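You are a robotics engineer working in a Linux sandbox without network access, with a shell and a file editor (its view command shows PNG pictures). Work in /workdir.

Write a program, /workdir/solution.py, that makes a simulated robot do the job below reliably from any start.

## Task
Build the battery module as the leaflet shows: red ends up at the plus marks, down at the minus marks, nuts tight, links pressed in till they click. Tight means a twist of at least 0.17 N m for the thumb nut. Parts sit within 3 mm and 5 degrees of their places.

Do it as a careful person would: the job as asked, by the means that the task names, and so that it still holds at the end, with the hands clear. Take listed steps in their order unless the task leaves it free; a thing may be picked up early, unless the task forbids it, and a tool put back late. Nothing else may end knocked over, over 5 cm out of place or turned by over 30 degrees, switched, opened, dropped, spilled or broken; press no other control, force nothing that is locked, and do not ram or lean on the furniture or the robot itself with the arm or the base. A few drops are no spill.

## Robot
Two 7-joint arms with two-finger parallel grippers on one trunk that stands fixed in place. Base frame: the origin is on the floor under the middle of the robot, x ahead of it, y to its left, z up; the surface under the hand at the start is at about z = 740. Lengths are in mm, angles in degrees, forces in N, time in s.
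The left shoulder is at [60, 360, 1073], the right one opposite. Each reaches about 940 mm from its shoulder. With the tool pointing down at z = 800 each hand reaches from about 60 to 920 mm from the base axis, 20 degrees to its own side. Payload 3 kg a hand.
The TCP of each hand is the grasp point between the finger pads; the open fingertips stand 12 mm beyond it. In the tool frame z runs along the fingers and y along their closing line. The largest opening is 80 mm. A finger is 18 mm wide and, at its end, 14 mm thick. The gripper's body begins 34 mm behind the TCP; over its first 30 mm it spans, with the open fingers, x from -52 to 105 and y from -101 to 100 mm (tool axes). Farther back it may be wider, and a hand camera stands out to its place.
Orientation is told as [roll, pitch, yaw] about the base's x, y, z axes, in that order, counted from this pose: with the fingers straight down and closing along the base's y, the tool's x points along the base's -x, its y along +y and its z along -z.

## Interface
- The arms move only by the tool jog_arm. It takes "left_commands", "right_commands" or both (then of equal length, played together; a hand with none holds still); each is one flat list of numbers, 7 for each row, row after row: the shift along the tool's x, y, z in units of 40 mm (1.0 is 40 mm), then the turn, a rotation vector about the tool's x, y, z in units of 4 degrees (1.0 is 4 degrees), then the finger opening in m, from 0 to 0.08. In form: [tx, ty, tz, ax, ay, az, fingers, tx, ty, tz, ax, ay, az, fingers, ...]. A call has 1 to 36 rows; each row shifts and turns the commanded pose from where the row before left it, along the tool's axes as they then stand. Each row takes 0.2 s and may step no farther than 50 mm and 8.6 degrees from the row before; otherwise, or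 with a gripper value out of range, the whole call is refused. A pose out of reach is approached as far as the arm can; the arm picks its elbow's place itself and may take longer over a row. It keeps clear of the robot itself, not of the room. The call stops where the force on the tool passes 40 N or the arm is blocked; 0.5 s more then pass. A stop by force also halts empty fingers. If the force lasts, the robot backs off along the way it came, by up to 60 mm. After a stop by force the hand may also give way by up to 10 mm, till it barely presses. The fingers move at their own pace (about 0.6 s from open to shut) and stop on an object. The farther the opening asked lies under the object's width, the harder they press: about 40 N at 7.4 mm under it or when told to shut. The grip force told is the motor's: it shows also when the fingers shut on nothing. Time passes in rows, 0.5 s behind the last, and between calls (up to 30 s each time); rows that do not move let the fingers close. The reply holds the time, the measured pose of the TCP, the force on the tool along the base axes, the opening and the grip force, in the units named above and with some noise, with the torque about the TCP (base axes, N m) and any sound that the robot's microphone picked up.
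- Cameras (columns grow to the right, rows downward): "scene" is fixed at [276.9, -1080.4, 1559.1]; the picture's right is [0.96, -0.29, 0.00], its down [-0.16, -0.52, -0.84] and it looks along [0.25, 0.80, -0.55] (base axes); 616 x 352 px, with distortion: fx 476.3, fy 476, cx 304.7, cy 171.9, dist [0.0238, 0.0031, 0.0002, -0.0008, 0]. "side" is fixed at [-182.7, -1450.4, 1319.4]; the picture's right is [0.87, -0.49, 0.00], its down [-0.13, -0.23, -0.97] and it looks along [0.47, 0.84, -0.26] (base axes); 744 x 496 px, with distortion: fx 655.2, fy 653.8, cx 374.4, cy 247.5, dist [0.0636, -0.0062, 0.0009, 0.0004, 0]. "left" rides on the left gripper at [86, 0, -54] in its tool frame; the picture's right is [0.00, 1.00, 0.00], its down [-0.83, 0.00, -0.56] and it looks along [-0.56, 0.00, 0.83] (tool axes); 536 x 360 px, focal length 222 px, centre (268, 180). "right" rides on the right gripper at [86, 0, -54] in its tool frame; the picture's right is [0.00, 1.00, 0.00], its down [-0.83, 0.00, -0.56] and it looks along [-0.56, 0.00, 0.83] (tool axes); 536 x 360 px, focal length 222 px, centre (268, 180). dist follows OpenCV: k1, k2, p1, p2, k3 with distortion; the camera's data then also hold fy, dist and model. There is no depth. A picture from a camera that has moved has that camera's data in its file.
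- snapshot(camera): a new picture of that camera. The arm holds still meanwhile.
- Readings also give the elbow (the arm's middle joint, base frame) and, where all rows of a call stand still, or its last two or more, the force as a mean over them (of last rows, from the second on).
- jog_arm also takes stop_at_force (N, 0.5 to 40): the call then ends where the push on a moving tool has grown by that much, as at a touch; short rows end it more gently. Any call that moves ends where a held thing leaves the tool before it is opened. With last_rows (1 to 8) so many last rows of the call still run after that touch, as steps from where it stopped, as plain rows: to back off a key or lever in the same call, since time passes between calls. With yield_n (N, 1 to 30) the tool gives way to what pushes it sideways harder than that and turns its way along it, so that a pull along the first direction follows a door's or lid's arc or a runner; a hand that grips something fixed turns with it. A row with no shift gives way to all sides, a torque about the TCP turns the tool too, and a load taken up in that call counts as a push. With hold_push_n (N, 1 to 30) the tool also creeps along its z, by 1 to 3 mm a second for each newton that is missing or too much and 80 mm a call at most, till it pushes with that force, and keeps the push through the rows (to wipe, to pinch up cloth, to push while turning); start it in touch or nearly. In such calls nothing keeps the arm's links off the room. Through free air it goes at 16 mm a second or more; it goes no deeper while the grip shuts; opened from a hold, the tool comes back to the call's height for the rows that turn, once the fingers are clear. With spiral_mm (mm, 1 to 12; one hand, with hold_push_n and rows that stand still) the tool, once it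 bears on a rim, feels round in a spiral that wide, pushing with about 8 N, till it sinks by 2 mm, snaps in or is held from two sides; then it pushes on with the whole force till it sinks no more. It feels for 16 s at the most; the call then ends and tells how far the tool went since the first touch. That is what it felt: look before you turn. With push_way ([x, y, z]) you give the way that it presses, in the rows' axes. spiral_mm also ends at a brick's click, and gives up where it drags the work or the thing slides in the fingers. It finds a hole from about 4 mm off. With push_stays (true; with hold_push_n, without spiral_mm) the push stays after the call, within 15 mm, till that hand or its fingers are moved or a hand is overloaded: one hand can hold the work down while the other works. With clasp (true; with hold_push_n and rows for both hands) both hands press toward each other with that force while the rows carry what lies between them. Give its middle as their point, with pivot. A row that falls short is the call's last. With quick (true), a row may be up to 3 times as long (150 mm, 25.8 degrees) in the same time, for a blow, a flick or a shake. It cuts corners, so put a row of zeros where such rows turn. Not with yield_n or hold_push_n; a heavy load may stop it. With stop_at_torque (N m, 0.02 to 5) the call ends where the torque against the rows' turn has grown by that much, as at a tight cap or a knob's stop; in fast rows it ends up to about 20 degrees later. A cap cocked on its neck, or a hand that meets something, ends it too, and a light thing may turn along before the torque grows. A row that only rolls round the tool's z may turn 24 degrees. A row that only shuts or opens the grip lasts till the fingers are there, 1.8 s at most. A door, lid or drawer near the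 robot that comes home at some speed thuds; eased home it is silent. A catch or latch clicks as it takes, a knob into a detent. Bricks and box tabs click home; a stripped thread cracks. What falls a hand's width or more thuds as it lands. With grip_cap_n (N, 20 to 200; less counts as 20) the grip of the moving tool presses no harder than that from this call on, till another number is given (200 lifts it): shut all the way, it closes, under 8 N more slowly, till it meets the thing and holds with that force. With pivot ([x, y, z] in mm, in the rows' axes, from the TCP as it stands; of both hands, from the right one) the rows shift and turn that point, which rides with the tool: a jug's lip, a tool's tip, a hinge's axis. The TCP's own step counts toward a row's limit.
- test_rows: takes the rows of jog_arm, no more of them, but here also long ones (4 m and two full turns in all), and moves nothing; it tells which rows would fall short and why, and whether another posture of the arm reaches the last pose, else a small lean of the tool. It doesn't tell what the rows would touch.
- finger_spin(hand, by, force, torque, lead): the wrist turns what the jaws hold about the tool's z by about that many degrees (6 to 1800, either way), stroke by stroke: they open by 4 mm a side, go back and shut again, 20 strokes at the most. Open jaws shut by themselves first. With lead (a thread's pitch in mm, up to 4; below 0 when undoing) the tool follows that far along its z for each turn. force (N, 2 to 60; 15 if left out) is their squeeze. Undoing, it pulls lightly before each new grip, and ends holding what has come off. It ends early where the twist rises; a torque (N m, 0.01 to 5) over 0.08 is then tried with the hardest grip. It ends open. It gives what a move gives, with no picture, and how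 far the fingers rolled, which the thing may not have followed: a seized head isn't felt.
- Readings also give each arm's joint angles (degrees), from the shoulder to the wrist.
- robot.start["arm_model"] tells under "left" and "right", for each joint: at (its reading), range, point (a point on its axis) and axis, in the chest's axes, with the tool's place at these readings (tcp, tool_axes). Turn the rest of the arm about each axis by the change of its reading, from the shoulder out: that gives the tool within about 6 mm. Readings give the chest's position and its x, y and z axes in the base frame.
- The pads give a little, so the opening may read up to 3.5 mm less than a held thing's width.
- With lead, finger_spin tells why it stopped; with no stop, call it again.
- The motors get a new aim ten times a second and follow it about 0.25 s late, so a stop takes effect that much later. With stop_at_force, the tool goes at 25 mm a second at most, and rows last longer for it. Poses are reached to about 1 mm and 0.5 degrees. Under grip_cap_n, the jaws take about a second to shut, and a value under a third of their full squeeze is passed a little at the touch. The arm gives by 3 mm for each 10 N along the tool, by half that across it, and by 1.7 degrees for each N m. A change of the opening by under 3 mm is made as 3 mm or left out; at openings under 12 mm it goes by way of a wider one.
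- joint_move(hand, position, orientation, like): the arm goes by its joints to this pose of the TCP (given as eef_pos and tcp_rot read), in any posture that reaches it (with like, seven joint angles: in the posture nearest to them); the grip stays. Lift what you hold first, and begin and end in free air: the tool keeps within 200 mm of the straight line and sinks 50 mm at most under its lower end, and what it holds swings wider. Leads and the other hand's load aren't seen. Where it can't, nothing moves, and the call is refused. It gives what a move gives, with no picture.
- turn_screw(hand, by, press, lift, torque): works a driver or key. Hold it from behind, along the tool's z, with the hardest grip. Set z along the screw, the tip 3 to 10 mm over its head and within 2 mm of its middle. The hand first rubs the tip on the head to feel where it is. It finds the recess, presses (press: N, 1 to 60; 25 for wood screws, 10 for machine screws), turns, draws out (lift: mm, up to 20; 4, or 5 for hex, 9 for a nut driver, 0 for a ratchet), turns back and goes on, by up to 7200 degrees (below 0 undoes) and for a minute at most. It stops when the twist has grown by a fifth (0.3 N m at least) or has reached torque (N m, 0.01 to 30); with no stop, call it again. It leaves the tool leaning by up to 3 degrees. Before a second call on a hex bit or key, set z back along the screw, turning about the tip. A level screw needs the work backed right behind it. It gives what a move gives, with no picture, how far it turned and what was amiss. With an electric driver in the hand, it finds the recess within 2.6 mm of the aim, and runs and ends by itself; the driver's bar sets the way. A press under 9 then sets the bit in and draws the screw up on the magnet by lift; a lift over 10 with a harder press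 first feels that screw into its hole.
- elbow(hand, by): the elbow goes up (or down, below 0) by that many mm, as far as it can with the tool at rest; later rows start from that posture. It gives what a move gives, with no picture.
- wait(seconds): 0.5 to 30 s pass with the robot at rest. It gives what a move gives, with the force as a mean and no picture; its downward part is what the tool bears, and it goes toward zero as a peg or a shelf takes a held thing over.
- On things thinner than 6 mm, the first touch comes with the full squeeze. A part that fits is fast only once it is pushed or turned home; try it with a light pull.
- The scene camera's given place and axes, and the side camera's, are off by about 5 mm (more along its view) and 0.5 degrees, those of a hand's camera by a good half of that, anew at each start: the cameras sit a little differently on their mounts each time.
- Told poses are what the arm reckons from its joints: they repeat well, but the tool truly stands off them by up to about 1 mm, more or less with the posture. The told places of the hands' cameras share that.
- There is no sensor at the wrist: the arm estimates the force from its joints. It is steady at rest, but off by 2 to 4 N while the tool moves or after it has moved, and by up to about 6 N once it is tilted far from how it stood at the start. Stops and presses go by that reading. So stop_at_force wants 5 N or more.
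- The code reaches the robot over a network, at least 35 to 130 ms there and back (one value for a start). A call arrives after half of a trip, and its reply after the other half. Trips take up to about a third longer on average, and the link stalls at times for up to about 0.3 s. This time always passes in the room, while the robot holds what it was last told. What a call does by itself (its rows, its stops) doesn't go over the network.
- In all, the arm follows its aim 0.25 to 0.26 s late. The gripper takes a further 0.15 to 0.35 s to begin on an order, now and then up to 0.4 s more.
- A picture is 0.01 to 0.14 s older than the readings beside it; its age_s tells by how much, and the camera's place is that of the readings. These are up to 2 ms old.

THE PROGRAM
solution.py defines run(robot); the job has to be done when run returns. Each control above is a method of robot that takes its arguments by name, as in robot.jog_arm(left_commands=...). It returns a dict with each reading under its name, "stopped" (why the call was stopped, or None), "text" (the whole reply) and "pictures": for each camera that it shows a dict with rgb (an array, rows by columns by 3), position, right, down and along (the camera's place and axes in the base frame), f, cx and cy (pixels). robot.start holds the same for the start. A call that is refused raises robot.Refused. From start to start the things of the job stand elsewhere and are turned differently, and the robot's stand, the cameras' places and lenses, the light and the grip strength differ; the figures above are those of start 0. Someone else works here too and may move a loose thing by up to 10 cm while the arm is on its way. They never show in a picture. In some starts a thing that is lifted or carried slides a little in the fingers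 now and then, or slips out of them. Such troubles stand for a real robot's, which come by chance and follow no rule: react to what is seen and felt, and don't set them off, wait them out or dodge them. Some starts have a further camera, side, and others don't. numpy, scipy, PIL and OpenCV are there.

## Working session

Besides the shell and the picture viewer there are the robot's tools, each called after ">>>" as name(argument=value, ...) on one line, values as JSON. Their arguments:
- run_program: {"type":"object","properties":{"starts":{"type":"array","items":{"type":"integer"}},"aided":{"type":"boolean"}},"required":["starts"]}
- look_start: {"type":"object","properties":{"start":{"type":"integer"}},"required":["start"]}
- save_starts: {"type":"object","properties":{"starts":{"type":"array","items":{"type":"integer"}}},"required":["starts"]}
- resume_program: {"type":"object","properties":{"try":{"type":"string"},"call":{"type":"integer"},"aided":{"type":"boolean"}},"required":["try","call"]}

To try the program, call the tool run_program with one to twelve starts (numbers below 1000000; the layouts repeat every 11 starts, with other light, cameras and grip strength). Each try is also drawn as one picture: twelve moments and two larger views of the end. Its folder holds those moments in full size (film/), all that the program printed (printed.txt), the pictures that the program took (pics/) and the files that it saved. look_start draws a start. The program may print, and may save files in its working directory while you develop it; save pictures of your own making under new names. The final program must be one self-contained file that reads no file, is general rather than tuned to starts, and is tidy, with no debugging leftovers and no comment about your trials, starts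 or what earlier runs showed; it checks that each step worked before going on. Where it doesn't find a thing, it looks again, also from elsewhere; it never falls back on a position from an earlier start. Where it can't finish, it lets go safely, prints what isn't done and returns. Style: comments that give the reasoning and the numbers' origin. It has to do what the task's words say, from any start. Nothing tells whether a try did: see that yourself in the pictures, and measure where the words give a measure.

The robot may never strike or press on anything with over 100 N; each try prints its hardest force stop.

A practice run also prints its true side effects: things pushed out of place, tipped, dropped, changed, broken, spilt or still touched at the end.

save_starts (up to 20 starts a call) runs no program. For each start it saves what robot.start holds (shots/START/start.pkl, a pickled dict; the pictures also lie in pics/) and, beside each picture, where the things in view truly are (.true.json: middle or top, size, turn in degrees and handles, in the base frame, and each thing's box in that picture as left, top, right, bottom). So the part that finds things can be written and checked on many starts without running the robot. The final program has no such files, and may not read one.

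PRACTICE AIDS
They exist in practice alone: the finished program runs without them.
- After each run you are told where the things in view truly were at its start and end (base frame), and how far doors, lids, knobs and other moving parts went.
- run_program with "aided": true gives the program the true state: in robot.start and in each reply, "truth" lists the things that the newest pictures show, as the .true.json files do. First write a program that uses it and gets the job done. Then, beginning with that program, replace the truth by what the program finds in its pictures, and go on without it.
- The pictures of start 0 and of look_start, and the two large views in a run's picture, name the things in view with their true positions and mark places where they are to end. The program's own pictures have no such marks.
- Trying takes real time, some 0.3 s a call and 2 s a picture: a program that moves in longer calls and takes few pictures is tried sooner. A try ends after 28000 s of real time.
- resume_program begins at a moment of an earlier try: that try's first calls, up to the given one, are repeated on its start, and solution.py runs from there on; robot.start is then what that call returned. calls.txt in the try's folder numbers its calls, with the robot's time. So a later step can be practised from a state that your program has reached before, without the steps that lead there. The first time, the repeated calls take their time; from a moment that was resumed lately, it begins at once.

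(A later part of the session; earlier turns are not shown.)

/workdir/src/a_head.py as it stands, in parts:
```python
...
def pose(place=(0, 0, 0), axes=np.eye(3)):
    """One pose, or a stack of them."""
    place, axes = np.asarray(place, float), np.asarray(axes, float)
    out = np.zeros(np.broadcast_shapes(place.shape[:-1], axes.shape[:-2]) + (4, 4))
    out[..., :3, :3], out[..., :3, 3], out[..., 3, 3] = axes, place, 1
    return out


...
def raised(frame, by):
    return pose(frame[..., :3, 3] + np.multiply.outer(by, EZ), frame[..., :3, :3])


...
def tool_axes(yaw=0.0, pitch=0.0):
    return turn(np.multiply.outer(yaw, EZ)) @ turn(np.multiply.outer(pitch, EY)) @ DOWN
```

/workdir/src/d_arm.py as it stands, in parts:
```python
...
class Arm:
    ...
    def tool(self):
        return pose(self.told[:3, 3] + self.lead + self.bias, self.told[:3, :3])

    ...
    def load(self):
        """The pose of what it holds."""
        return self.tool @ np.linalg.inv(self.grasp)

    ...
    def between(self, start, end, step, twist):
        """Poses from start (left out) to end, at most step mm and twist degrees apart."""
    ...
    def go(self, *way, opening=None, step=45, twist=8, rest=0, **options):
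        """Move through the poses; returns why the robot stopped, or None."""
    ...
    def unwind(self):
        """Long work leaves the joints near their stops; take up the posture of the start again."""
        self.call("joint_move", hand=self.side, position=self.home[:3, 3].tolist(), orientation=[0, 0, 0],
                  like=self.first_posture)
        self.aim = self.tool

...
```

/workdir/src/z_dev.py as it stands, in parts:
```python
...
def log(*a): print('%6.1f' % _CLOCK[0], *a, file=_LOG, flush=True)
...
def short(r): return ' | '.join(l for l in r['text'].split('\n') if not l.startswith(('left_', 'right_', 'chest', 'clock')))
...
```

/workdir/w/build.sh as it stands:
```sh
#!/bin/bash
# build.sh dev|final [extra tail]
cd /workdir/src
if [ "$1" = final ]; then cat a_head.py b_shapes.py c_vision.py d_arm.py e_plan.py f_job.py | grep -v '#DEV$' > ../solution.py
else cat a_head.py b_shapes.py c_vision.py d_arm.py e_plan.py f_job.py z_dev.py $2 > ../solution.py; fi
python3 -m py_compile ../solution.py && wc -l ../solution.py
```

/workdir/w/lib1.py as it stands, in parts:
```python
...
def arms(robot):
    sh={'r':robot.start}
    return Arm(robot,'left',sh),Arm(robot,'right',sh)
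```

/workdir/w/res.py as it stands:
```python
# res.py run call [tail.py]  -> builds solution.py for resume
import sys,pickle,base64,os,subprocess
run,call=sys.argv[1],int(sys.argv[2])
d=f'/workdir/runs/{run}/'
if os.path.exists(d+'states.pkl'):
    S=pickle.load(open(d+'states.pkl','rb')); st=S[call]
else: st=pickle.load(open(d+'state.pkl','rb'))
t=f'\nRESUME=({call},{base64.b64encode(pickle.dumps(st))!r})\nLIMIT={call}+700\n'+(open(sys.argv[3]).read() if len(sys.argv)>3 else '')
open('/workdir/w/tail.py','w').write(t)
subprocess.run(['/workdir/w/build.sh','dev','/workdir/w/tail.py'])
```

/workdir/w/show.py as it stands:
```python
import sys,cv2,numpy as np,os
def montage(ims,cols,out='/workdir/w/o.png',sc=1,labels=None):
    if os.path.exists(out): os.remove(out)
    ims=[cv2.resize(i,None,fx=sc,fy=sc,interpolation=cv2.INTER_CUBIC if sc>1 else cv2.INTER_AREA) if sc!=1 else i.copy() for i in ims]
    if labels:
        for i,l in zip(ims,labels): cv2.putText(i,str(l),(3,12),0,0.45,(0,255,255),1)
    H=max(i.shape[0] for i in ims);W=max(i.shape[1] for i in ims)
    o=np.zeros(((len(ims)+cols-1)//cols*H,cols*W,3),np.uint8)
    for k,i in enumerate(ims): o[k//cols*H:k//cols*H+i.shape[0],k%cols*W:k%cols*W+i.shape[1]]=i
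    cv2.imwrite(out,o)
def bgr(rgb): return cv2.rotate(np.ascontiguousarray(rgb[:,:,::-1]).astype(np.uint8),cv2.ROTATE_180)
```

View /workdir/w/o.png

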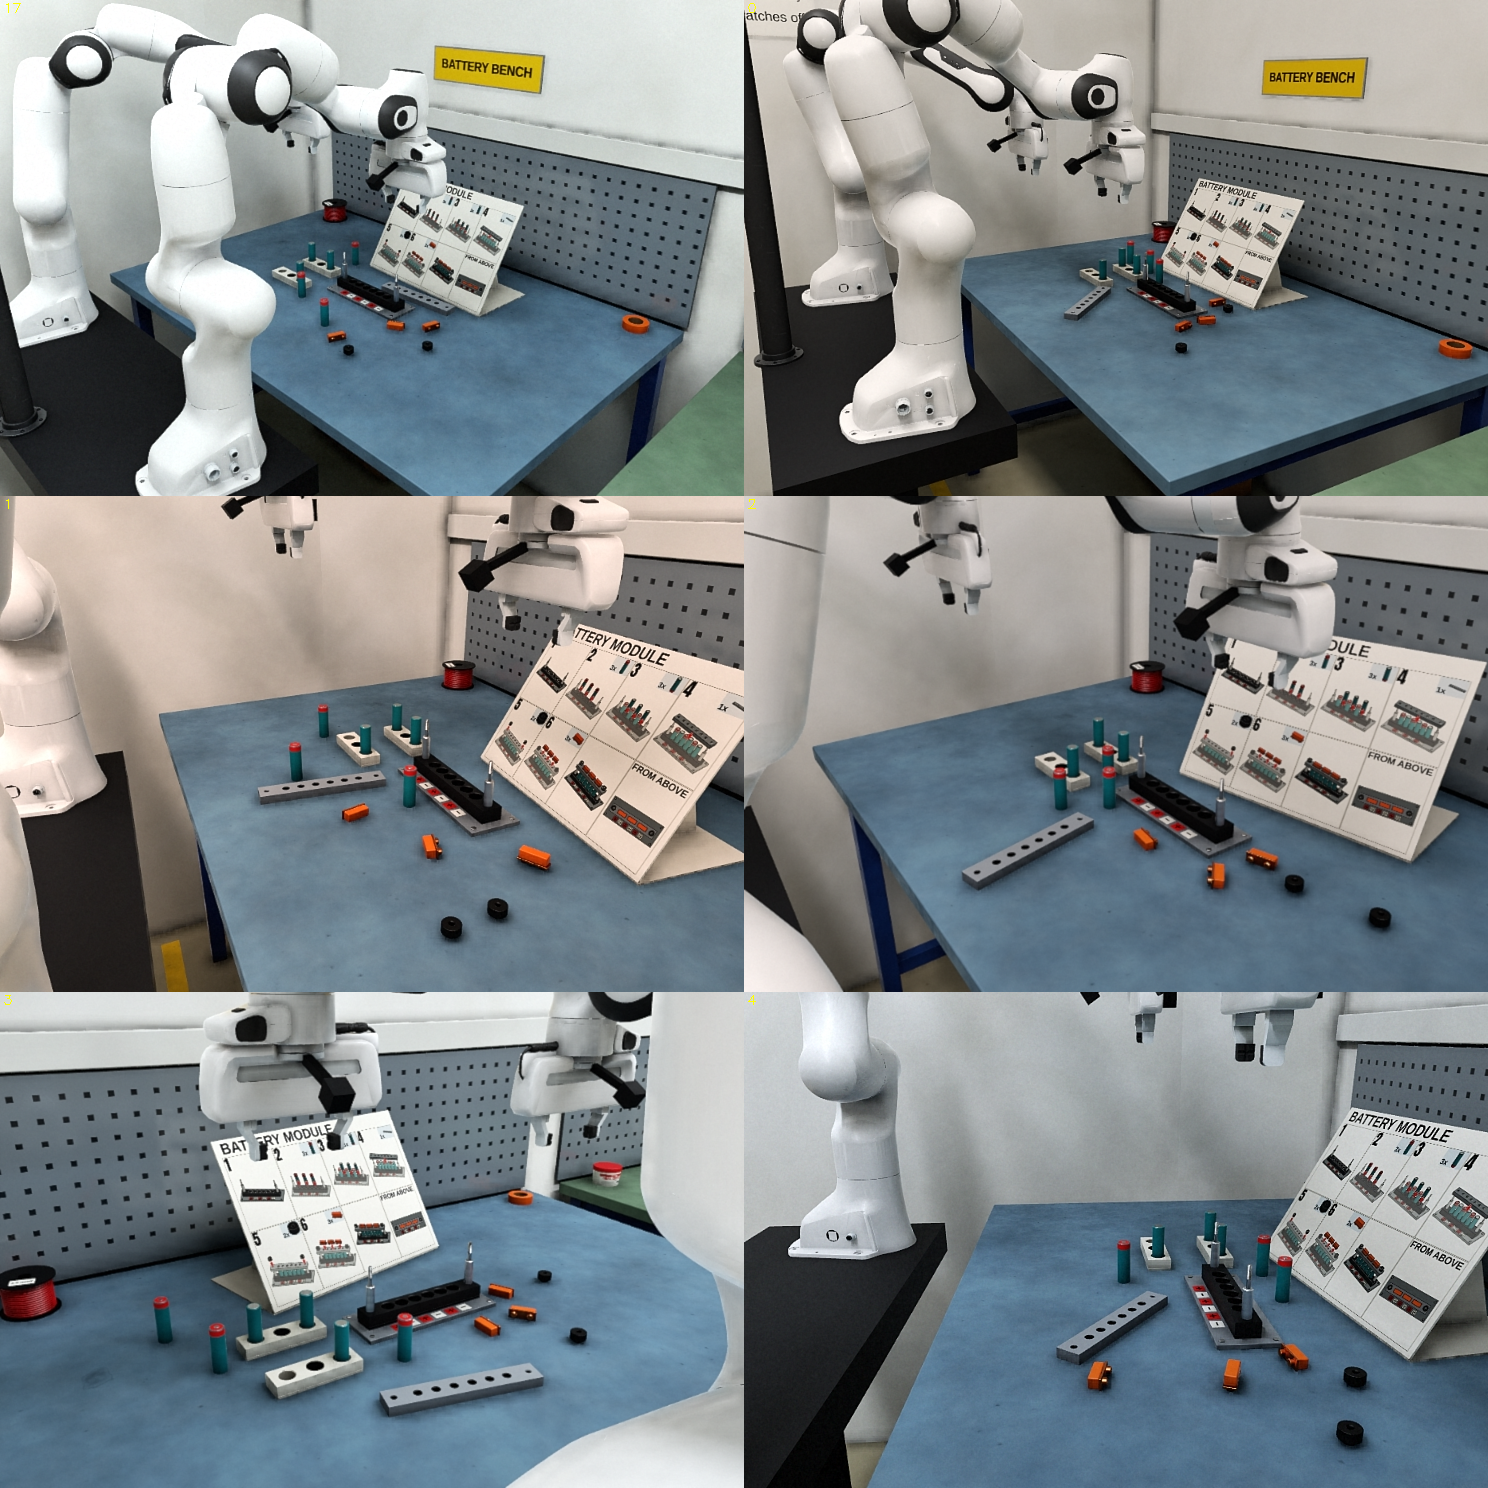

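```bash
cd /workdir && cat > w/t_blk.py <<'EOF'
def resumed(job):
    arm = job.arms[0]
    def show(t): log(t, arm.tool[:3,3].round(1), arm.joints, arm.reply['left_elbow'], short(arm.reply)[-200:])
    def walk(end):
        poses = arm.between(arm.aim, end, 45, 8)
        for k in range(0, len(poses), 3):
            s = arm.go(poses[min(k + 2, len(poses) - 1)]); show(k)
            if s or arm.reply['left_elbow'][1] > 510: return
    show('start'); far = raised(arm.aim, 30)
    arm.go(far); show('up')
    t = arm.reply['clock']; arm.call('elbow', hand='left', by=200); show('elbow %.1f' % (arm.reply['clock'] - t))
    arm.go(rest=3); show('rest')
    t = arm.reply['clock']; arm.call('elbow', hand='left', by=200); show('elbow %.1f' % (arm.reply['clock'] - t))
    walk(arm.home)
    t = arm.reply['clock']; arm.call('elbow', hand='left', by=200); show('elbow %.1f' % (arm.reply['clock'] - t))
    arm.unwind(); show('unwound')
    walk(far)
    t = arm.reply['clock']; arm.call('elbow', hand='left', by=200); show('elbow %.1f' % (arm.reply['clock'] - t))
    walk(pose([420, 300, 900], tool_axes(60)))
    t = arm.reply['clock']; arm.call('elbow', hand='left', by=200); show('elbow %.1f' % (arm.reply['clock'] - t))
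    walk(far)
    walk(pose([420, 300, 900], tool_axes(60)))
    t = arm.reply['clock']; arm.call('elbow', hand='left', by=200); show('elbow %.1f' % (arm.reply['clock'] - t))
EOF
python3 w/res.py 018_start17 159 w/t_blk.py
```

```text
1764 ../solution.py
```

>>> resume_program(try="018_start17", call=159, aided=true)

```text
start 17: the program ran to its end; ended at 337 s after 40 calls; force stops 0; side effects: none; picture: runs/021_start17/film.png
truly, at the start (base frame, mm): lithium cell middle [496.0, -121.0, 775.0], turned -82.0 degrees; lithium cell middle [801.0, 97.0, 775.0], turned 43.0 degrees; lithium cell middle [590.0, 93.0, 780.0], turned -90.0 degrees; lithium cell middle [700.0, 177.0, 780.0], turned -90.0 degrees; lithium cell middle [553.0, 42.0, 775.0], turned -167.0 degrees; lithium cell middle [700.0, 93.0, 780.0], turned -90.0 degrees; top frame middle [756.0, -192.0, 747.0], turned 94.0 degrees; thumb nut middle [447.0, -261.0, 748.0], turned 93.0 degrees; thumb nut middle [589.0, -376.0, 748.0], turned -87.0 degrees; cell link middle [469.0, -196.0, 748.0], turned 159.0 degrees; cell link middle [667.0, -321.0, 748.0], turned 166.0 degrees; cell link middle [610.0, -255.0, 748.0], turned -62.0 degrees; leaflet middle [904.0, -160.0, 873.0], turned -93.0 degrees
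truly, at the end (base frame, mm):
```

```bash
cd /workdir && grep -v "  go l" runs/021_start17/log.txt | sed 's/left joints allow a turn about the tool.s z of//; s/stops so far: 1, the hardest at 40 N//' | cut -c1-250
```

```text
   0.0 start [ 669.8 -163.5  860.7] [9.1, 73.4, 56.7, 59.5, -49.0, 60.3, -35.1] [360.9, 242.1, 1120.0] taken
 287.0 up [ 669.8 -163.5  889.8] [8.6, 70.9, 57.4, 59.9, -47.7, 62.3, -35.0] [359.0, 243.8, 1133.9] : [170.0, -160.0] | 
 288.7     TEXT elbow left hand out of reach, approached as far as the arm can: row 1 | 
 288.7 elbow 1.7 [ 669.8 -163.8  890. ] [27.5, 57.0, 18.4, 62.2, -5.1, 53.7, -50.5] [321.1, 195.1, 1178.8] left hand out of reach, approached as far as the arm can: row 1 | 
 289.9 rest [ 669.8 -163.8  890.1] [27.6, 57.0, 18.4, 62.1, -5.3, 53.7, -50.4] [321.1, 195.1, 1178.8] : [170.0, -180.0] | 
 290.8     TEXT elbow left hand out of reach, approached as far as the arm can: row 1 | 
 290.8 elbow 0.9 [ 669.8 -163.8  890.1] [27.6, 57.0, 18.4, 62.1, -5.3, 53.7, -50.4] [321.1, 195.1, 1178.8] left hand out of reach, approached as far as the arm can: row 1 | 
 292.1 0 [615.7 -44.8 923. ] [19.1, 31.7, 17.4, 99.9, 0.3, 43.2, -38.7] [272.0, 260.0, 1300.1] : [200.0, -170.0] | 
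 293.3 3 [562.   73.3 954.7] [13.6, 12.1, 15.0, 123.2, 6.5, 41.0, -30.5] [194.9, 304.9, 1364.9] : [220.0, -150.0] | 
 294.5 6 [507.7 191.8 986.9] [8.8, -6.1, 10.4, 139.6, 9.1, 44.8, -23.0] [103.9, 338.0, 1396.0] : [180.0, -140.0] | 
 295.9 9 [ 453.9  311.1 1019.1] [1.4, -22.6, 4.8, 150.5, 5.7, 51.8, -15.8] [14.1, 353.9, 1396.0] : [240.0, -180.0] | 
 297.1 12 [ 400.8  429.8 1051.1] [-9.9, -35.1, -1.7, 155.2, -0.9, 59.7, -11.2] [-53.0, 342.9, 1378.9] : [250.0, -180.0] | 
 298.0     TEXT elbow left hand out of reach, approached as far as the arm can: row 1 | 
 298.0 elbow 0.9 [ 400.7  429.6 1051.3] [-9.9, -35.0, -1.5, 155.1, -1.1, 59.8, -11.0] [-52.1, 342.2, 1379.0] left hand out of reach, approached as far as the arm can: row 1 | 
 298.8     TEXT joint_move 
 298.8 unwound [ 400.   430.1 1050.2] [-10.1, -35.1, -1.5, 155.3, -1.1, 59.7, -10.7] [-52.9, 342.1, 1379.2] 
 300.0 0 [ 452.6  310.8 1019.1] [2.0, -22.7, 4.2, 150.5, 5.3, 52.1, -15.5] [13.8, 355.0, 1396.0] : [240.0, -180.0] | 
 301.5 3 [508.5 191.9 986.4] [10.1, -5.9, 9.1, 139.6, 9.1, 44.6, -23.4] [104.8, 338.9, 1396.0] : [180.0, -140.0] | 
 302.7 6 [561.9  73.2 955.1] [14.9, 12.1, 13.7, 122.9, 6.9, 41.5, -30.6] [194.9, 303.9, 1364.9] : [220.0, -150.0] | 
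 303.9 9 [616.4 -43.5 923.1] [19.5, 31.7, 16.8, 99.8, 0.7, 43.4, -39.0] [272.0, 259.7, 1300.0] : [200.0, -180.0] | 
 305.9 12 [ 670.1 -164.   890.2] [27.3, 57.0, 18.7, 62.4, -5.4, 53.4, -50.3] [320.9, 194.9, 1180.0] : [170.0, -180.0] | 
 306.8     TEXT elbow left hand out of reach, approached as far as the arm can: row 1 | 
 306.8 elbow 0.9 [ 670.1 -164.   890.3] [27.3, 57.0, 18.7, 62.4, -5.4, 53.4, -50.3] [320.9, 194.9, 1180.0] left hand out of reach, approached as far as the arm can: row 1 | 
 308.8 0 [629.9 -91.5 891.6] [24.1, 40.6, 15.3, 89.9, -0.4, 43.3, -30.6] [294.0, 231.0, 1261.1] : [200.0, -170.0] | 
 310.0 3 [591.3 -17.4 893.1] [23.5, 28.5, 11.3, 108.8, 4.5, 37.8, -12.8] [257.0, 256.9, 1312.0] : [230.0, -150.0] | 
 311.2 6 [551.8  55.6 894.5] [24.2, 18.2, 6.7, 124.2, 7.6, 33.9, 5.4] [217.0, 279.0, 1348.2] : [260.0, -120.0] | 
 312.5 9 [512.4 129.3 896.7] [24.6, 8.8, 1.8, 137.3, 7.8, 31.8, 24.7] [177.0, 303.9, 1373.1] : [240.0, -100.0] | 
 313.7 12 [473.  202.6 898.4] [22.6, -0.2, -2.2, 149.1, 5.7, 30.1, 44.1] [135.9, 331.9, 1389.0] : [250.0, -70.0] | 
 315.6 15 [434.2 276.2 899.7] [16.6, -8.9, -4.4, 158.8, -0.1, 30.1, 64.2] [93.1, 357.1, 1398.0] : [320.0, -60.0] | 
 316.6 18 [420.1 300.6 900.3] [13.7, -12.1, -4.9, 162.3, -1.3, 29.7, 69.8] [74.9, 364.0, 1399.0] : [320.0, -50.0] | 
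 317.6     TEXT elbow left hand out of reach, approached as far as the arm can: row 1 | 
 317.6 elbow 1.0 [420.3 300.4 900.4] [13.7, -12.1, -4.9, 162.2, -1.4, 29.8, 69.9] [76.1, 363.0, 1399.0] left hand out of reach, approached as far as the arm can: row 1 | 
 318.8 0 [459.  226.9 898. ] [20.9, -3.1, -2.8, 152.7, 3.4, 29.8, 51.3] [121.9, 340.0, 1393.0] : [260.0, -60.0] | 
 320.7 3 [499.2 155.3 897.6] [23.7, 5.6, 0.7, 141.6, 7.8, 31.0, 30.4] [162.9, 314.0, 1379.0] : [240.0, -90.0] | 
 321.9 6 [539.3  81.1 895.7] [27.1, 15.0, 2.3, 128.5, 9.4, 33.7, 10.5] [202.0, 284.1, 1356.9] : [260.0, -140.0] | 
 323.1 9 [578.3   8.  895.2] [25.8, 24.7, 7.5, 114.1, 7.4, 36.7, -8.0] [241.2, 261.1, 1325.9] : [240.0, -160.0] | 
 324.3 12 [617.1 -65.4 892.9] [25.1, 36.0, 12.4, 96.8, 3.0, 41.5, -25.9] [279.9, 237.9, 1281.0] : [210.0, -160.0] | 
 325.7 15 [ 656.7 -139.3  890.7] [26.7, 50.3, 16.3, 73.6, -2.7, 49.1, -44.0] [312.2, 207.0, 1214.1] : [180.0, -180.0] | 
 327.7 18 [ 670.8 -164.   891.2] [28.0, 56.8, 17.6, 62.3, -4.4, 53.4, -50.8] [320.0, 194.0, 1179.9] : [170.0, -180.0] | 
 328.9 0 [631.4 -89.7 892.1] [24.8, 40.4, 14.3, 90.0, 0.7, 43.2, -31.5] [293.0, 229.9, 1262.1] : [200.0, -170.0] | 
 330.1 3 [591.7 -17.9 893.9] [24.9, 28.4, 9.9, 108.7, 5.1, 37.7, -12.9] [254.8, 253.9, 1312.1] : [230.0, -150.0] | 
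 331.3 6 [551.3  54.8 895.4] [25.4, 18.1, 5.5, 124.2, 8.4, 34.1, 4.8] [216.1, 277.2, 1348.1] : [260.0, -120.0] | 
 332.5 9 [512.2 130.1 897.5] [25.7, 8.6, 0.6, 137.5, 8.7, 31.7, 23.8] [176.0, 302.9, 1372.9] : [240.0, -100.0] | 
 333.7 12 [472.9 202.1 898.8] [24.1, -0.2, -3.5, 149.0, 5.2, 30.3, 44.4] [136.2, 331.9, 1388.9] : [250.0, -70.0] | 
 334.9 15 [433.5 276.1 900. ] [18.0, -9.1, -5.9, 159.2, -0.3, 29.7, 64.7] [92.0, 358.0, 1398.1] : [320.0, -50.0] | 
 335.7 18 [420.8 300.2 899.7] [15.0, -11.8, -6.2, 162.0, -2.3, 30.0, 70.8] [77.0, 364.9, 1399.1] : [320.0, -50.0] | 
 336.6     TEXT elbow left hand out of reach, approached as far as the arm can: row 1 | 
 336.6 elbow 0.9 [420.8 300.  899.7] [15.0, -11.8, -6.1, 161.9, -2.4, 30.1, 70.8] [78.0, 364.0, 1399.1] left hand out of reach, approached as far as the arm can: row 1 | 
 336.6 MARK call 199
 336.6 wall 47 cpu 0
```

```bash
cd /workdir && python3 - <<'EOF'
import sys,pickle; sys.path.insert(0,'w')
from show import *
H=[(720,-100),(670,50),(720,50),(770,0),(670,0),(770,50),(670,-100),(670,-100),(770,0),(670,0),(770,50)]
ims=[]
for s in (0,1,2,4,17,5):
    p=pickle.load(open(f'shots/{s}/start.pkl','rb'))['pictures']['side']; im=np.ascontiguousarray(p['rgb'][:,:,::-1])
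    R=np.array([p['right'],p['down'],p['along']]); h=H[s%11]
    for dy,c in ((650,(0,255,0)),(700,(0,0,255)),(750,(255,0,0))):
        P=np.array([[x,h[1]+dy,740.] for x in range(300,1200,30)]); L=(P-p['position'])@R.T
        uv=cv2.projectPoints(L,np.zeros(3),np.zeros(3),np.array([[p['f'],0,p['cx']],[0,p.get('fy',p['f']),p['cy']],[0,0,1.]]),np.array(p.get('dist',[0]*5),float))[0][:,0]
        for u in uv: cv2.circle(im,tuple(int(round(k)) for k in u),1,c,-1)
    ims.append(cv2.resize(im[100:350,50:550],None,fx=1.5,fy=1.5))
montage(ims,2,labels=[0,1,2,4,17,5])
EOF
grep -n "'hold_push_n': 8" runs/01[3-8]*/log.txt | cut -c1-200
```

```text
runs/017_start6/log.txt:99: 169.9     go r [ 770.5 -416.6  767.7] [ 0. -0. -0.] miss [ 2.1  0.6 -0.1 -0.  -0.1 -0. ] w 79.9 F [-2.  5.  9.] {'hold_push_n': 8, 'push_way': [0.0017453283658983088, 2.117
runs/017_start9/log.txt:127: 186.1     go r [ 722.5 -136.8  770.4] [  1.  30. -44.] miss [ 0.3  0.9 -0.9  0.5 -0.5  0.1] w 80.1 F [-1.  4.  8.] {'hold_push_n': 8, 'push_way': [-0.4984877397538301, -0.
runs/018_start16/log.txt:129: 126.9     go l [891.9 101.3 770.3] [  1.  37. 165.] miss [ 0.  -2.7 -0.5 -0.5 -0.1 -0.4] w 80.0 F [ 3. -2.  8.] j [-56, 23, -153] {'hold_push_n': 8, 'push_way': [-0.59341
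runs/018_start17/log.txt:105: 114.1     go r [ 755.8 -249.8  767.4] [ 0.  0. -0.] miss [-11.  168.4   0.1  -0.   -0.   -0.1] w 80.0 F [-0.  3.  2.] j [-23, 45, 22] {'hold_push_n': 8, 'push_way': [-0.0
runs/018_start17/log.txt:337: 380.2     go r [ 769.5 -416.7  767.6] [0. 0. 0.] miss [ 2.1  2.5  3.6 -0.  -0.   0.3] w 79.8 F [0. 4. 8.] j [-23, 45, 7] {'hold_push_n': 8, 'push_way': [-0.0, -0.0, 1.0]}
```

View /workdir/w/o.png

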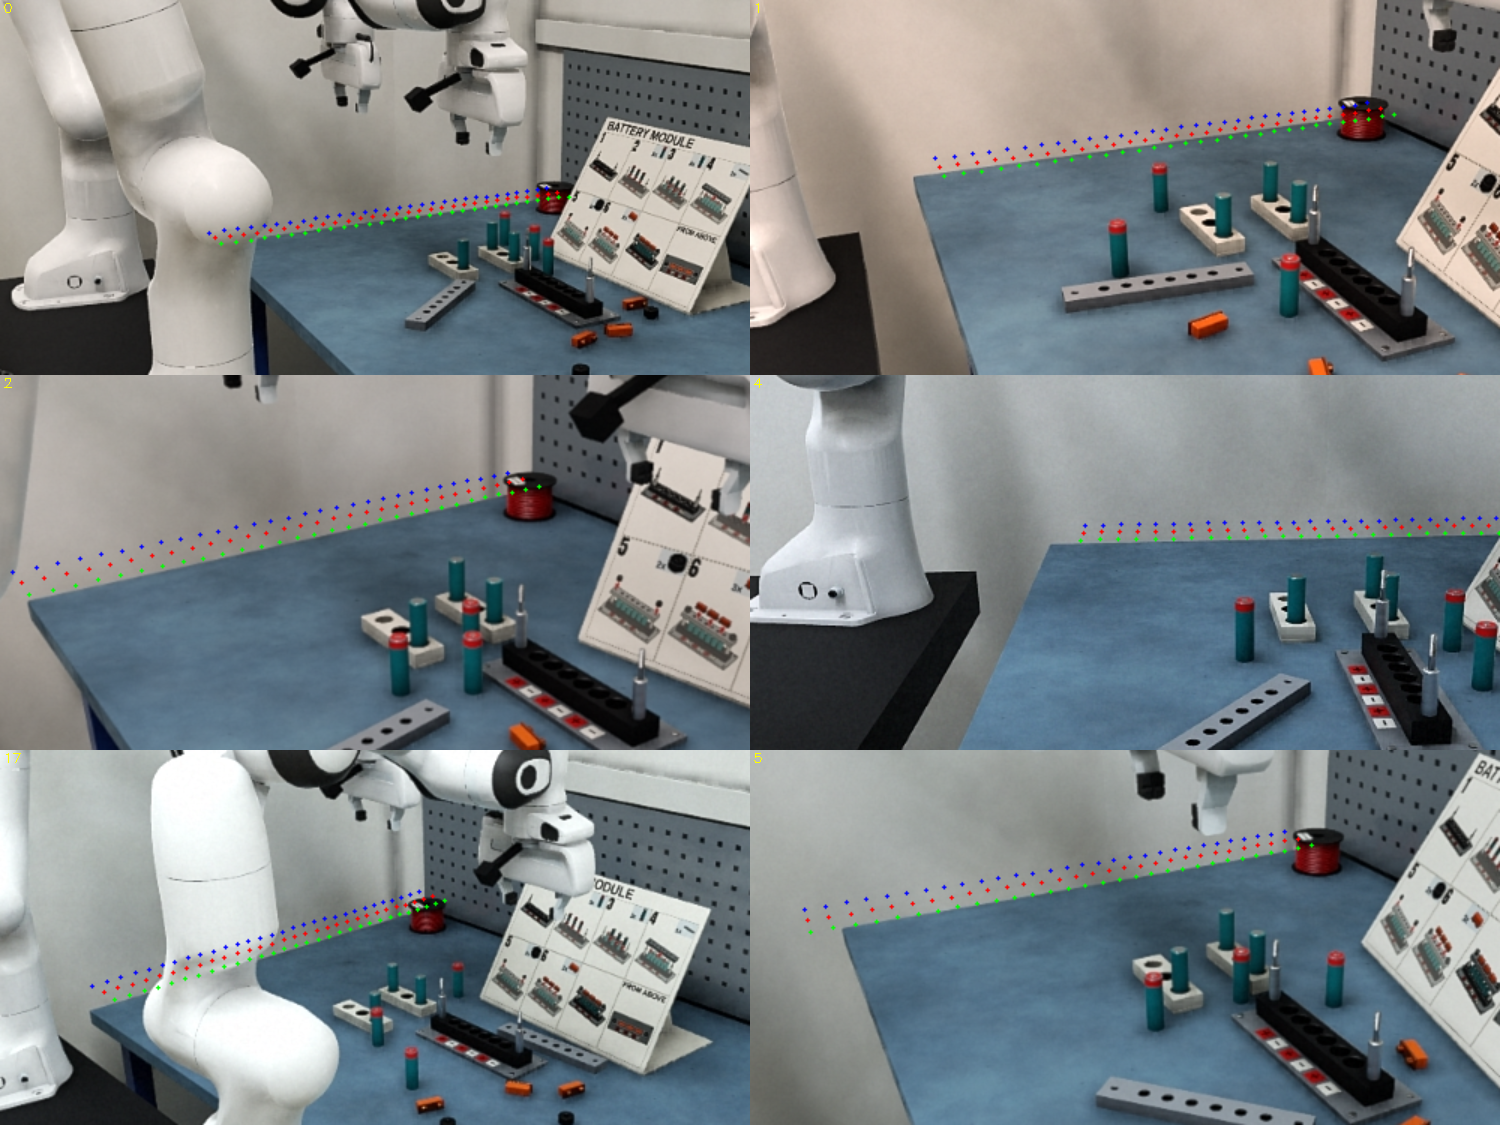

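```bash
cd /workdir && n=$(grep -n -m1 "passed its limit" runs/018_start19/log.txt | cut -d: -f1); sed -n "$((n-26)),$((n+14))p" runs/018_start19/log.txt | cut -c1-250; grep -c "passed its limit" runs/01[78]*/log.txt
```

```text
 884.5     go l [769.2   0.9 892. ] [  0.  -3. -90.] miss [ 0.   0.4  1.3 -0.1 -0.  -0. ] w 23.2 F [ 0. -1.  0.] j [8, 67, -66]   
 884.5   check#48 link q 0.90 [769.3   1.2 836.1] tilt 0.1 yaw 89.7 moved [-0.3  0.2 -0.1]
 884.5 MARK call 341
 884.5   move left link pick [ 692.4 -182.3  757.2] lean 33 yaw -11 open 55.4 -> table [544.8   8.3 763.4] lean 57 yaw 60
 888.6     go l [ 692.4 -182.3  860. ] [ -0. -33. -11.] miss [ 0.   0.1  0.  -0.   0.3 -0.1] w 23.2 F [ 1. -0. -0.] j [13, 25, 33]   
 889.8     go l [ 692.1 -181.8  802.1] [ -0. -33. -11.] miss [-0.3  0.6 -0.1 -0.   0.2 -0.1] w 55.3 F [-0. -1.  1.] j [13, 22, 35]   
 889.8   close#49 link q 0.90 [ 704.4 -184.8  747.6] tilt 93.0 yaw -101.4 moved [ 0.4 -0.2 -0. ]
 891.0     go l [ 692.4 -183.1  802.2] [  0. -33. -11.] miss [-0.4 -0.6  0.   0.1 -0.2  0.1] w 55.3 F [-1. -1.  2.] j [13, 21, 34]   
 892.6     go l [ 692.7 -182.3  777.6] [  0. -33. -11.] miss [-0.1  0.2  0.4  0.1 -0.2  0.1] w 55.3 F [ 0. -2.  2.] j [15, 21, 34] {'stop_at_force': 10}  
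 894.2     go l [ 693.  -181.6  756.7] [ -0. -33. -11.] miss [ 0.2  0.9 -0.5 -0.   0.2  0.1] w 55.3 F [-0. -0.  3.] j [15, 20, 35] {'stop_at_force': 10}  
 896.1     go l [ 692.7 -182.   756.7] [ -0. -33. -11.] miss [-0.2  0.  -0.2 -0.   0.1  0.1] w 39.1 F [ 0. -1.  3.] j [15, 20, 35]   
 900.4     go l [545.2   7.7 804.4] [-1. 57. 59.] miss [ 0.6 -0.1  0.8 -0.3 -0.2 -0.1] w 39.1 F [-2.  2. -2.] j [60, 63, 37]   
 902.3     go l [544.9   8.3 771.5] [ 0. 57. 60.] miss [ 0.3  0.5 -0.1  0.3 -0.1 -0.1] w 39.1 F [ 1.  0. -1.] j [60, 62, 36] {'stop_at_force': 10}  
 904.3     go l [545.3   7.9 764.8] [ 1. 57. 60.] miss [ 0.7  0.1  2.2  0.1  0.4 -0.1] w 39.1 F [ 3.  2. -1.] j [60, 62, 36] {'stop_at_force': 6} stopped in row 5 (left hand): the force on the tool changed by as much 
 905.9     go l [545.3   7.9 764.8] [ 1. 57. 60.] miss [0. 0. 0. 0. 0. 0.] w 48.1 F [ 3.  2. -1.] j [60, 62, 36]   
 906.9     go l [544.6   8.1 784.5] [ 1. 57. 61.] miss [-0.7  0.2 -0.3  0.1 -0.   0. ] w 48.1 F [ 1.  0. -2.] j [60, 62, 37]   
 907.9     go l [544.2   8.3 809.1] [ 1. 57. 61.] miss [-0.8  0.3 -0.5 -0.   0.   0. ] w 48.1 F [ 1.  2. -0.] j [60, 63, 38]   
 907.9 MARK call 355
 911.4     go l [ 398.2  430.3 1048.4] [-0. -0.  0.] miss [-1.8  0.3 -1.6 -0.3 -0.1  0.1] w 48.1 F [-0. -1. -0.] j [-5, 60, -8]   
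 912.2     TEXT joint_move 
 912.2   move right link pick [540.    0.  761.3] lean 0 yaw -30 open 29.2 -> SEAT [769.6 -51.  846. ] lean 0 yaw 90
 915.8     go r [539.1   0.4 806.5] [ -0.   0. -30.] miss [-0.9  0.4  0.2 -0.1  0.   0.1] w 28.3 F [ 1. -0.  0.] j [1, 32, 66]   
 915.8   close#50 link q 0.83 [542.3   0.3 751.5] tilt 0.0 yaw -30.6 moved [ 2.3  0.3 -0. ]
 916.9     go r [542.5  -0.1 806.8] [ -0.   0. -30.] miss [ 0.3 -0.4  0.5 -0.1  0.1  0.2] w 28.3 F [ 1. -2.  0.] j [1, 32, 66]   
 918.5     go r [542.    0.4 780.6] [ -0.   0. -30.] miss [-0.2  0.1 -0.7 -0.1  0.1  0.2] w 28.3 F [ 0. -1.  2.] j [1, 30, 66] {'stop_at_force': 10}  
 919.9     go r [542.3   0.7 761.5] [  0.  -0. -31.] miss [ 0.1  0.4  0.2 -0.1 -0.1 -0.3] w 28.3 F [ 0. -2.  1.] j [1, 28, 67] {'stop_at_force': 10}  
 921.0     go r [542.3   0.7 761.5] [ -0.  -0. -31.] miss [ 0.   0.2  0.1 -0.1  0.  -0.2] w 14.2 F [-0. -2.  1.] j [1, 28, 67]  stopped in row 1 (right hand): the force on the tool passed its limit  
 926.5     go r [770.1 -51.2 866.3] [-0. -0. 90.] miss [ 0.5 -0.   0.1  0.1 -0.1 -0.1] w 14.2 F [ 0. -1.  1.] j [-14, 62, -61]   
 927.5     go r [769.5 -51.6 861.9] [-0. -0. 90.] miss [-0.1 -0.4 -0.3  0.1 -0.1  0.1] w 14.2 F [-0. -2.  2.] j [-14, 62, -61] {'stop_at_force': 10}  
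 928.5     go r [769.3 -51.2 858.9] [-0. -0. 90.] miss [-0.3 -0.   0.7  0.1 -0.2  0.1] w 14.2 F [ 0. -0.  2.] j [-14, 62, -61] {'stop_at_force': 10}  
 929.6     go r [769.4 -51.1 855.6] [ 0.  0. 90.] miss [-0.2  0.1  0.4 -0.1  0.3  0.1] w 14.2 F [ 0. -1.  2.] j [-14, 62, -61] {'stop_at_force': 10}  
 931.3     go r [769.5 -49.8 847.3] [ 0. -0. 90.] miss [0.  1.3 4.3 0.1 0.2 0.1] w 14.2 F [-1.  2.  4.] j [-14, 62, -61] {'stop_at_force': 8} stopped in row 5 (right hand): the force on the tool changed by as muc 
 931.3   fit_in link 5-6 left 1.1 [-0.08  1.35] 
 931.3 MARK call 369
 932.7     TEXT jog_arm right joints allow a turn about the tool's z of: [190.0, -160.0] | stops so far: 1, the hardest at 40 N
 932.7     go r [769.6 -49.8 847.1] [ 0. -0. 90.] miss [ 0.1  0.  -0.2  0.1 -0.1 -0.1] w 14.2 F [-6.  1. 14.] j [-14, 62, -61] {'hold_push_n': 14, 'push_way': [0.0017453283658983088, -0.005235955856592642, 0.9999847691815925]}  
 932.7   pushed 14 left 0.90 False
 934.1     TEXT jog_arm right joints allow a turn about the tool's z of: [190.0, -160.0] | stops so far: 1, the hardest at 40 N
 934.1     go r [769.7 -49.7 847. ] [ 0. -0. 90.] miss [ 0.1  0.1 -0.1  0.   0.  -0.1] w 14.2 F [-8. -0. 20.] j [-14, 62, -61] {'hold_push_n': 21, 'push_way': [0.003490651415223732, -0.0034906301489807754, 0.9999878153526973]}  
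 934.1   pushed 21 left 0.80 False
 935.6     TEXT jog_arm right joints allow a turn about the tool's z of: [190.0, -160.0] | heard: snap | stops so far: 1, the hardest at 40 N
runs/017_start0/log.txt:0
runs/017_start1/log.txt:0
runs/017_start10/log.txt:0
runs/017_start2/log.txt:0
runs/017_start3/log.txt:0
runs/017_start4/log.txt:0
runs/017_start5/log.txt:0
runs/017_start6/log.txt:0
runs/017_start7/log.txt:0
runs/017_start8/log.txt:2
runs/017_start9/log.txt:2
runs/018_start11/log.txt:0
runs/018_start12/log.txt:0
runs/018_start13/log.txt:0
runs/018_start14/log.txt:0
runs/018_start15/log.txt:0
runs/018_start16/log.txt:0
runs/018_start17/log.txt:2
runs/018_start18/log.txt:0
runs/018_start19/log.txt:1
runs/018_start20/log.txt:0
runs/018_start21/log.txt:0
```

```bash
cd /workdir && grep -h "check#.* link" runs/018*/log.txt | cut -c1-150; echo; grep -h "pushed\|fit_in link\|spiral link" runs/018*/log.txt | cut -c1-70 | paste - - - | head -50; grep -h "twist \(True\|False\)" runs/018*/log.txt | awk '{print $3,$4,$5}' | paste - - - - - - - -
```

```text
 673.2   check#39 link q 0.79 [670.4 102.6 835.9] tilt 2.5 yaw 89.9 moved [ 0.1  0.6 -0.3]
 749.6   check#43 link q 0.88 [670.8  50.1 835.9] tilt 0.1 yaw 90.0 moved [ 0.5  0.1 -0.3]
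 798.4   check#46 link q 0.80 [670.7  -2.  837.6] tilt 0.5 yaw 89.7 moved [ 0.5 -0.   1.4]
 748.5   check#42 link q 0.82 [720.8 102.5 836.1] tilt 0.1 yaw 89.8 moved [ 0.7  0.2 -0.1]
 834.6   check#46 link q 0.84 [720.3  50.3 836.4] tilt 0.2 yaw 89.6 moved [ 0.2 -0.1  0.2]
 893.9   check#49 link q 0.84 [720.2  -1.3 841.1] tilt 0.2 yaw 89.8 moved [0.1 0.3 4.9]
 935.8   check#57 link q 0.86 [720.3  -1.2 836. ] tilt 0.1 yaw 89.7 moved [ 0.2  0.5 -0.2]
 983.5   check#51 link q 0.84 [770.9  52.6 835.9] tilt 0.2 yaw 89.7 moved [ 0.7  0.1 -0.3]
1066.5   check#55 link q 0.88 [770.8   1.  836.7] tilt 0.2 yaw 89.9 moved [0.6 0.5 0.5]
1202.8   check#67 link q 0.81 [770.6 -51.7 838.5] tilt 0.5 yaw 89.8 moved [ 0.3 -0.2  2.3]
 698.7   check#40 link q 0.84 [669.6  51.2 837.2] tilt 0.1 yaw 90.2 moved [ 0.  -0.5  1. ]
 749.5   check#43 link q 0.88 [670.2   0.2 836.8] tilt 0.4 yaw 89.9 moved [0.6 0.5 0.6]
 819.8   check#48 link q 0.84 [669.4 -52.  834.9] tilt 1.0 yaw 90.3 moved [-0.2  0.3 -1.3]
1008.8   check#47 link q 0.84 [769.8 102.4 836.2] tilt 0.4 yaw 89.9 moved [ 0.2  0.1 -0. ]
1057.3   check#50 link q 0.84 [769.9  50.6 836.3] tilt 0.3 yaw 89.6 moved [0.3 0.2 0.1]
1105.0   check#53 link q 0.86 [770.   -1.3 836.2] tilt 0.2 yaw 89.9 moved [0.4 0.3 0. ]
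 999.5   check#50 link q 0.81 [669.4 -46.9 835.9] tilt 1.7 yaw 90.3 moved [ 0.   1.  -0.3]
1078.1   check#54 link q 0.82 [669.5 -98.7 836.1] tilt 2.3 yaw 90.5 moved [ 0.2  1.2 -0.1]
1131.5   check#57 link q 0.82 [ 669.9 -150.5  835.8] tilt 2.5 yaw 89.6 moved [ 0.5  1.4 -0.4]
 971.6   check#60 link q 0.81 [670.9 -47.5 837.2] tilt 0.7 yaw 90.3 moved [0.7 0.1 1. ]
1020.9   check#63 link q 0.85 [671.  -98.4 835.5] tilt 2.5 yaw 89.5 moved [ 0.8  1.2 -0.7]
1070.2   check#66 link q 0.83 [ 670.6 -151.1  841.6] tilt 0.5 yaw 89.7 moved [0.4 0.4 5.4]
1120.6   check#74 link q 0.85 [ 670.7 -150.8  836.2] tilt 1.5 yaw 90.2 moved [ 0.5  0.8 -0. ]
 798.4   check#44 link q 0.83 [769.2  53.5 835.4] tilt 0.3 yaw 89.7 moved [-0.5  0.5 -0.8]
 884.5   check#48 link q 0.90 [769.3   1.2 836.1] tilt 0.1 yaw 89.7 moved [-0.3  0.2 -0.1]
 940.8   check#51 link q 0.82 [769.3 -50.3 841.8] tilt 0.2 yaw 89.9 moved [-0.3  0.7  5.6]
 984.2   check#59 link q 0.84 [769.2 -50.3 836.4] tilt 0.5 yaw 89.8 moved [-0.4  0.7  0.2]
 732.9   check#42 link q 0.78 [669.3  53.4 835.3] tilt 1.3 yaw 89.8 moved [ 0.3  0.8 -0.9]
 783.3   check#45 link q 0.81 [669.2   1.2 841.5] tilt 0.2 yaw 90.0 moved [0.2 0.6 5.3]
 829.8   check#53 link q 0.86 [669.3   0.9 835.4] tilt 0.3 yaw 89.8 moved [ 0.2  0.3 -0.8]
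 886.4   check#56 link q 0.82 [669.3 -50.9 841.1] tilt 0.4 yaw 89.9 moved [0.2 0.5 4.9]
 929.5   check#64 link q 0.85 [669.4 -50.6 835.6] tilt 0.2 yaw 90.1 moved [ 0.3  0.8 -0.6]
 781.3   check#42 link q 0.87 [770.1 103.1 836.3] tilt 0.4 yaw 90.1 moved [0.1 0.  0.1]
 865.8   check#46 link q 0.87 [769.6  50.5 835.9] tilt 1.2 yaw 89.5 moved [-0.5 -0.6 -0.3]
 943.0   check#50 link q 0.84 [769.7  -0.4 836.8] tilt 1.0 yaw 90.1 moved [-0.4  0.6  0.6]

 664.8   fit_in link 1-2 left 0.4 [0.01 1.06] 	 666.2   pushed 14 left 0.10 False	 667.6   pushed 21 left -0.60 True
 741.3   fit_in link 3-4 left 0.7 [ 0.14 -1.02] 	 742.8   pushed 14 left 0.40 False	 744.2   pushed 21 left -0.60 True
 790.6   fit_in link 5-6 left 1.0 [ 0.31 -0.9 ] 	 792.0   pushed 14 left 0.50 False	 793.4   pushed 21 left -0.70 True
 739.0   fit_in link 1-2 left 0.9 [ 0.3 -1.2] 	 740.4   pushed 14 left 0.60 False	 741.8   pushed 21 left -0.20 True
 826.9   fit_in link 3-4 left 0.9 [ 0.56 -0.45] 	 828.3   pushed 14 left 0.49 False	 829.6   pushed 21 left -0.30 True
 884.6   fit_in link 5-6 left 1.1 [0.37 0.29] 	 886.0   pushed 14 left 0.90 False	 887.4   pushed 21 left 0.80 False
 888.9   pushed 26 left -0.30 True	 925.2   fit_in link 5-6 left 0.3 [0.41 0.8 ] 	 926.6   pushed 14 left 0.34 False
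 928.0   pushed 21 left 0.34 False	 929.4   pushed 26 left 0.34 False	 930.8   pushed 30 left 0.34 False
 975.7   fit_in link 1-2 left 1.0 [ 0.1 -1.3] 	 977.1   pushed 14 left 0.70 False	 978.4   pushed 21 left -0.40 True
1056.9   fit_in link 3-4 left 0.3 [ 0.18 -0.66] 	1058.3   pushed 14 left 0.10 False	1059.6   pushed 21 left -0.50 True
1195.4   fit_in link 5-6 left 0.7 [0.59 0.81] 	1196.8   pushed 14 left 0.30 False	1198.2   pushed 21 left -0.60 True
 691.1   fit_in link 1-2 left 1.0 [ 0.22 -0.  ] 	 692.5   pushed 14 left 0.70 False	 693.9   pushed 21 left -0.40 True
 742.9   fit_in link 3-4 left 1.0 [-0.25 -0.85] 	 744.2   pushed 14 left -0.30 True	 812.2   fit_in link 5-6 left 0.7 [0.16 0.35] 
 813.6   pushed 14 left 0.60 False	 814.9   pushed 21 left -0.20 True	1001.1   fit_in link 1-2 left 0.6 [ 0.5  -1.16] 
1002.5   pushed 14 left 0.09 False	1004.0   pushed 21 left -1.00 True	1050.3   fit_in link 3-4 left -0.4 [ 0.37 -1.29] 
1096.5   fit_in link 5-6 left 1.1 [ 0.63 -0.71] 	1097.9   pushed 14 left 0.70 False	1099.3   pushed 21 left -0.50 True
 991.5   fit_in link 1-2 left 0.7 [0.05 1.82] 	 992.9   pushed 14 left 0.30 False	 994.3   pushed 21 left -0.60 True
1068.3   fit_in link 3-4 left 0.7 [0.21 1.61] 	1069.7   pushed 14 left 0.50 False	1071.1   pushed 21 left -0.60 True
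1116.7   fit_in link 5-6 left 3.9 [0.17 0.54] 	1123.9   spiral link 5-6 left 1.2 [0.07 1.34] right joints allow a tur	1125.3   pushed 14 left 0.50 False
1126.7   pushed 21 left -0.60 True	 959.3   fit_in link 1-2 left 3.5 [0.53 0.56] 	 963.7   spiral link 1-2 left 3.3 [0.73 0.76] right joints allow a tur
 965.1   pushed 14 left 3.00 False	 966.5   pushed 21 left 1.80 True	1013.0   fit_in link 3-4 left 0.7 [0.35 0.88] 
1014.4   pushed 14 left 0.40 False	1015.8   pushed 21 left -0.60 True	1062.3   fit_in link 5-6 left 0.9 [0.27 0.34] 
1063.7   pushed 14 left 0.70 False	1065.1   pushed 21 left -0.40 True	1109.7   fit_in link 5-6 left 0.3 [0.02 2.04] 
1111.1   pushed 14 left 0.33 False	1112.5   pushed 21 left 0.33 False	1113.9   pushed 26 left 0.34 False
1115.3   pushed 30 left 0.34 False	 790.7   fit_in link 1-2 left 3.5 [ 0.15 -1.67] 	 793.3   spiral link 1-2 left -0.5 [-0.15 -1.97] left joints allow a t
 874.9   fit_in link 3-4 left 0.6 [-0.14 -0.9 ] 	 876.3   pushed 14 left 0.40 False	 877.7   pushed 21 left 0.20 False
 879.1   pushed 26 left -0.90 True	 931.3   fit_in link 5-6 left 1.1 [-0.08  1.35] 	 932.7   pushed 14 left 0.90 False
 934.1   pushed 21 left 0.80 False	 935.6   pushed 26 left -0.40 True	 973.4   fit_in link 5-6 left 0.9 [-0.43  2.  ] 
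 974.8   pushed 14 left 0.94 False	 976.2   pushed 21 left 0.94 False	 977.7   pushed 26 left 0.94 False
 979.1   pushed 30 left 0.94 False	 725.2   fit_in link 1-2 left 1.4 [0.26 0.27] 	 726.5   pushed 14 left 1.00 False
 727.9   pushed 21 left -0.20 True	 775.8   fit_in link 3-4 left 1.0 [0.24 0.59] 	 777.2   pushed 14 left 0.79 False
 778.5   pushed 21 left -0.31 True	 819.8   fit_in link 3-4 left 0.0 [0.13 1.42] 	 821.1   pushed 14 left 0.02 False
 822.5   pushed 21 left 0.02 False	 823.8   pushed 26 left 0.02 False	 825.2   pushed 30 left 0.02 False
 878.5   fit_in link 5-6 left 0.6 [0.91 0.15] 	 879.9   pushed 14 left 0.50 False	 881.2   pushed 21 left -0.20 True
 918.8   fit_in link 5-6 left 0.2 [-0.09  3.04] 	 920.1   pushed 14 left 0.24 False	 921.5   pushed 21 left 0.24 False
 922.8   pushed 26 left 0.24 False	 924.2   pushed 30 left 0.24 False	 773.4   fit_in link 1-2 left 1.2 [ 0.27 -0.49] 
 774.8   pushed 14 left 0.80 False	 776.2   pushed 21 left -0.20 True	 857.7   fit_in link 3-4 left 0.9 [ 0.03 -1.1 ] 
 859.1   pushed 14 left 0.70 False	 860.6   pushed 21 left -0.40 True	 933.3   fit_in link 5-6 left 0.9 [-0.08  1.08] 
 934.8   pushed 14 left 0.70 False	 936.2   pushed 21 left 0.60 False	 937.6   pushed 26 left -0.40 True
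True 14.1 33.4	True 14.4 32.8	True 36.3 33.1	True 4.3 33.3	True 4.1 33.0	True 21.2 37.3	True 0.5 37.1	True 0.1 37.0
True 0.6 36.5	True 1.1 37.5	True 14.2 29.4	True 15.2 28.5	True 14.4 28.9	True 15.7 28.8	True 13.2 28.9	True 15.2 29.1
True 15.3 28.7	True 16.3 28.7	True 15.6 28.9	True 15.2 28.8	True 18.1 29.0	True 18.0 29.1	True 1.7 28.9	True 18.6 29.4
False 44.8 28.8	True 19.7 29.2	True 1.8 28.6	True 20.1 29.1	True 2.1 29.1	True 20.6 28.9	True 1.4 28.9	True 2.2 29.1
True 25.2 29.2	True 0.7 29.2	True 27.4 27.7	True 0.1 28.8	True 1.1 28.8	True 1.8 35.9	True 4.0 36.0	True 1.0 36.2
True 3.8 36.1	True 1.6 27.1	True 9.1 27.5	True 16.9 26.9	True 20.5 26.9	False 44.6 27.1	True 22.3 26.4	False 45.3 27.4
True 3.8 27.2	True 23.1 27.1	False 44.9 27.3	False 44.9 27.0	True 1.8 26.6	True 35.7 27.0	True 0.2 26.9	True 28.9 27.3
True 0.4 27.5	True 1.8 27.1	True 11.1 23.0	True 20.4 22.8	True 18.6 22.5	True 18.8 23.1	True 21.9 23.1	True 23.3 22.6
False 45.0 22.7	True 22.9 23.4	False 45.1 23.9	True 25.2 23.2	True 0.8 22.6	True 3.2 23.0	True 32.3 22.9	True 1.4 23.0
True 1.3 22.9	True 1.6 32.0	True 2.1 32.0	True 0.9 31.6	True 20.4 32.2	True 0.2 31.7	True 2.2 32.0	True 7.6 35.0
True 9.2 35.1	True 11.3 34.9	True 0.9 34.6	True 2.8 40.6	True 9.9 40.8	True 11.6 40.8	True 11.4 41.1	True 6.4 30.3
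True 8.8 29.7	False 44.7 29.5	False 44.9 29.7	True 2.2 30.4	True 2.8 30.3			
```

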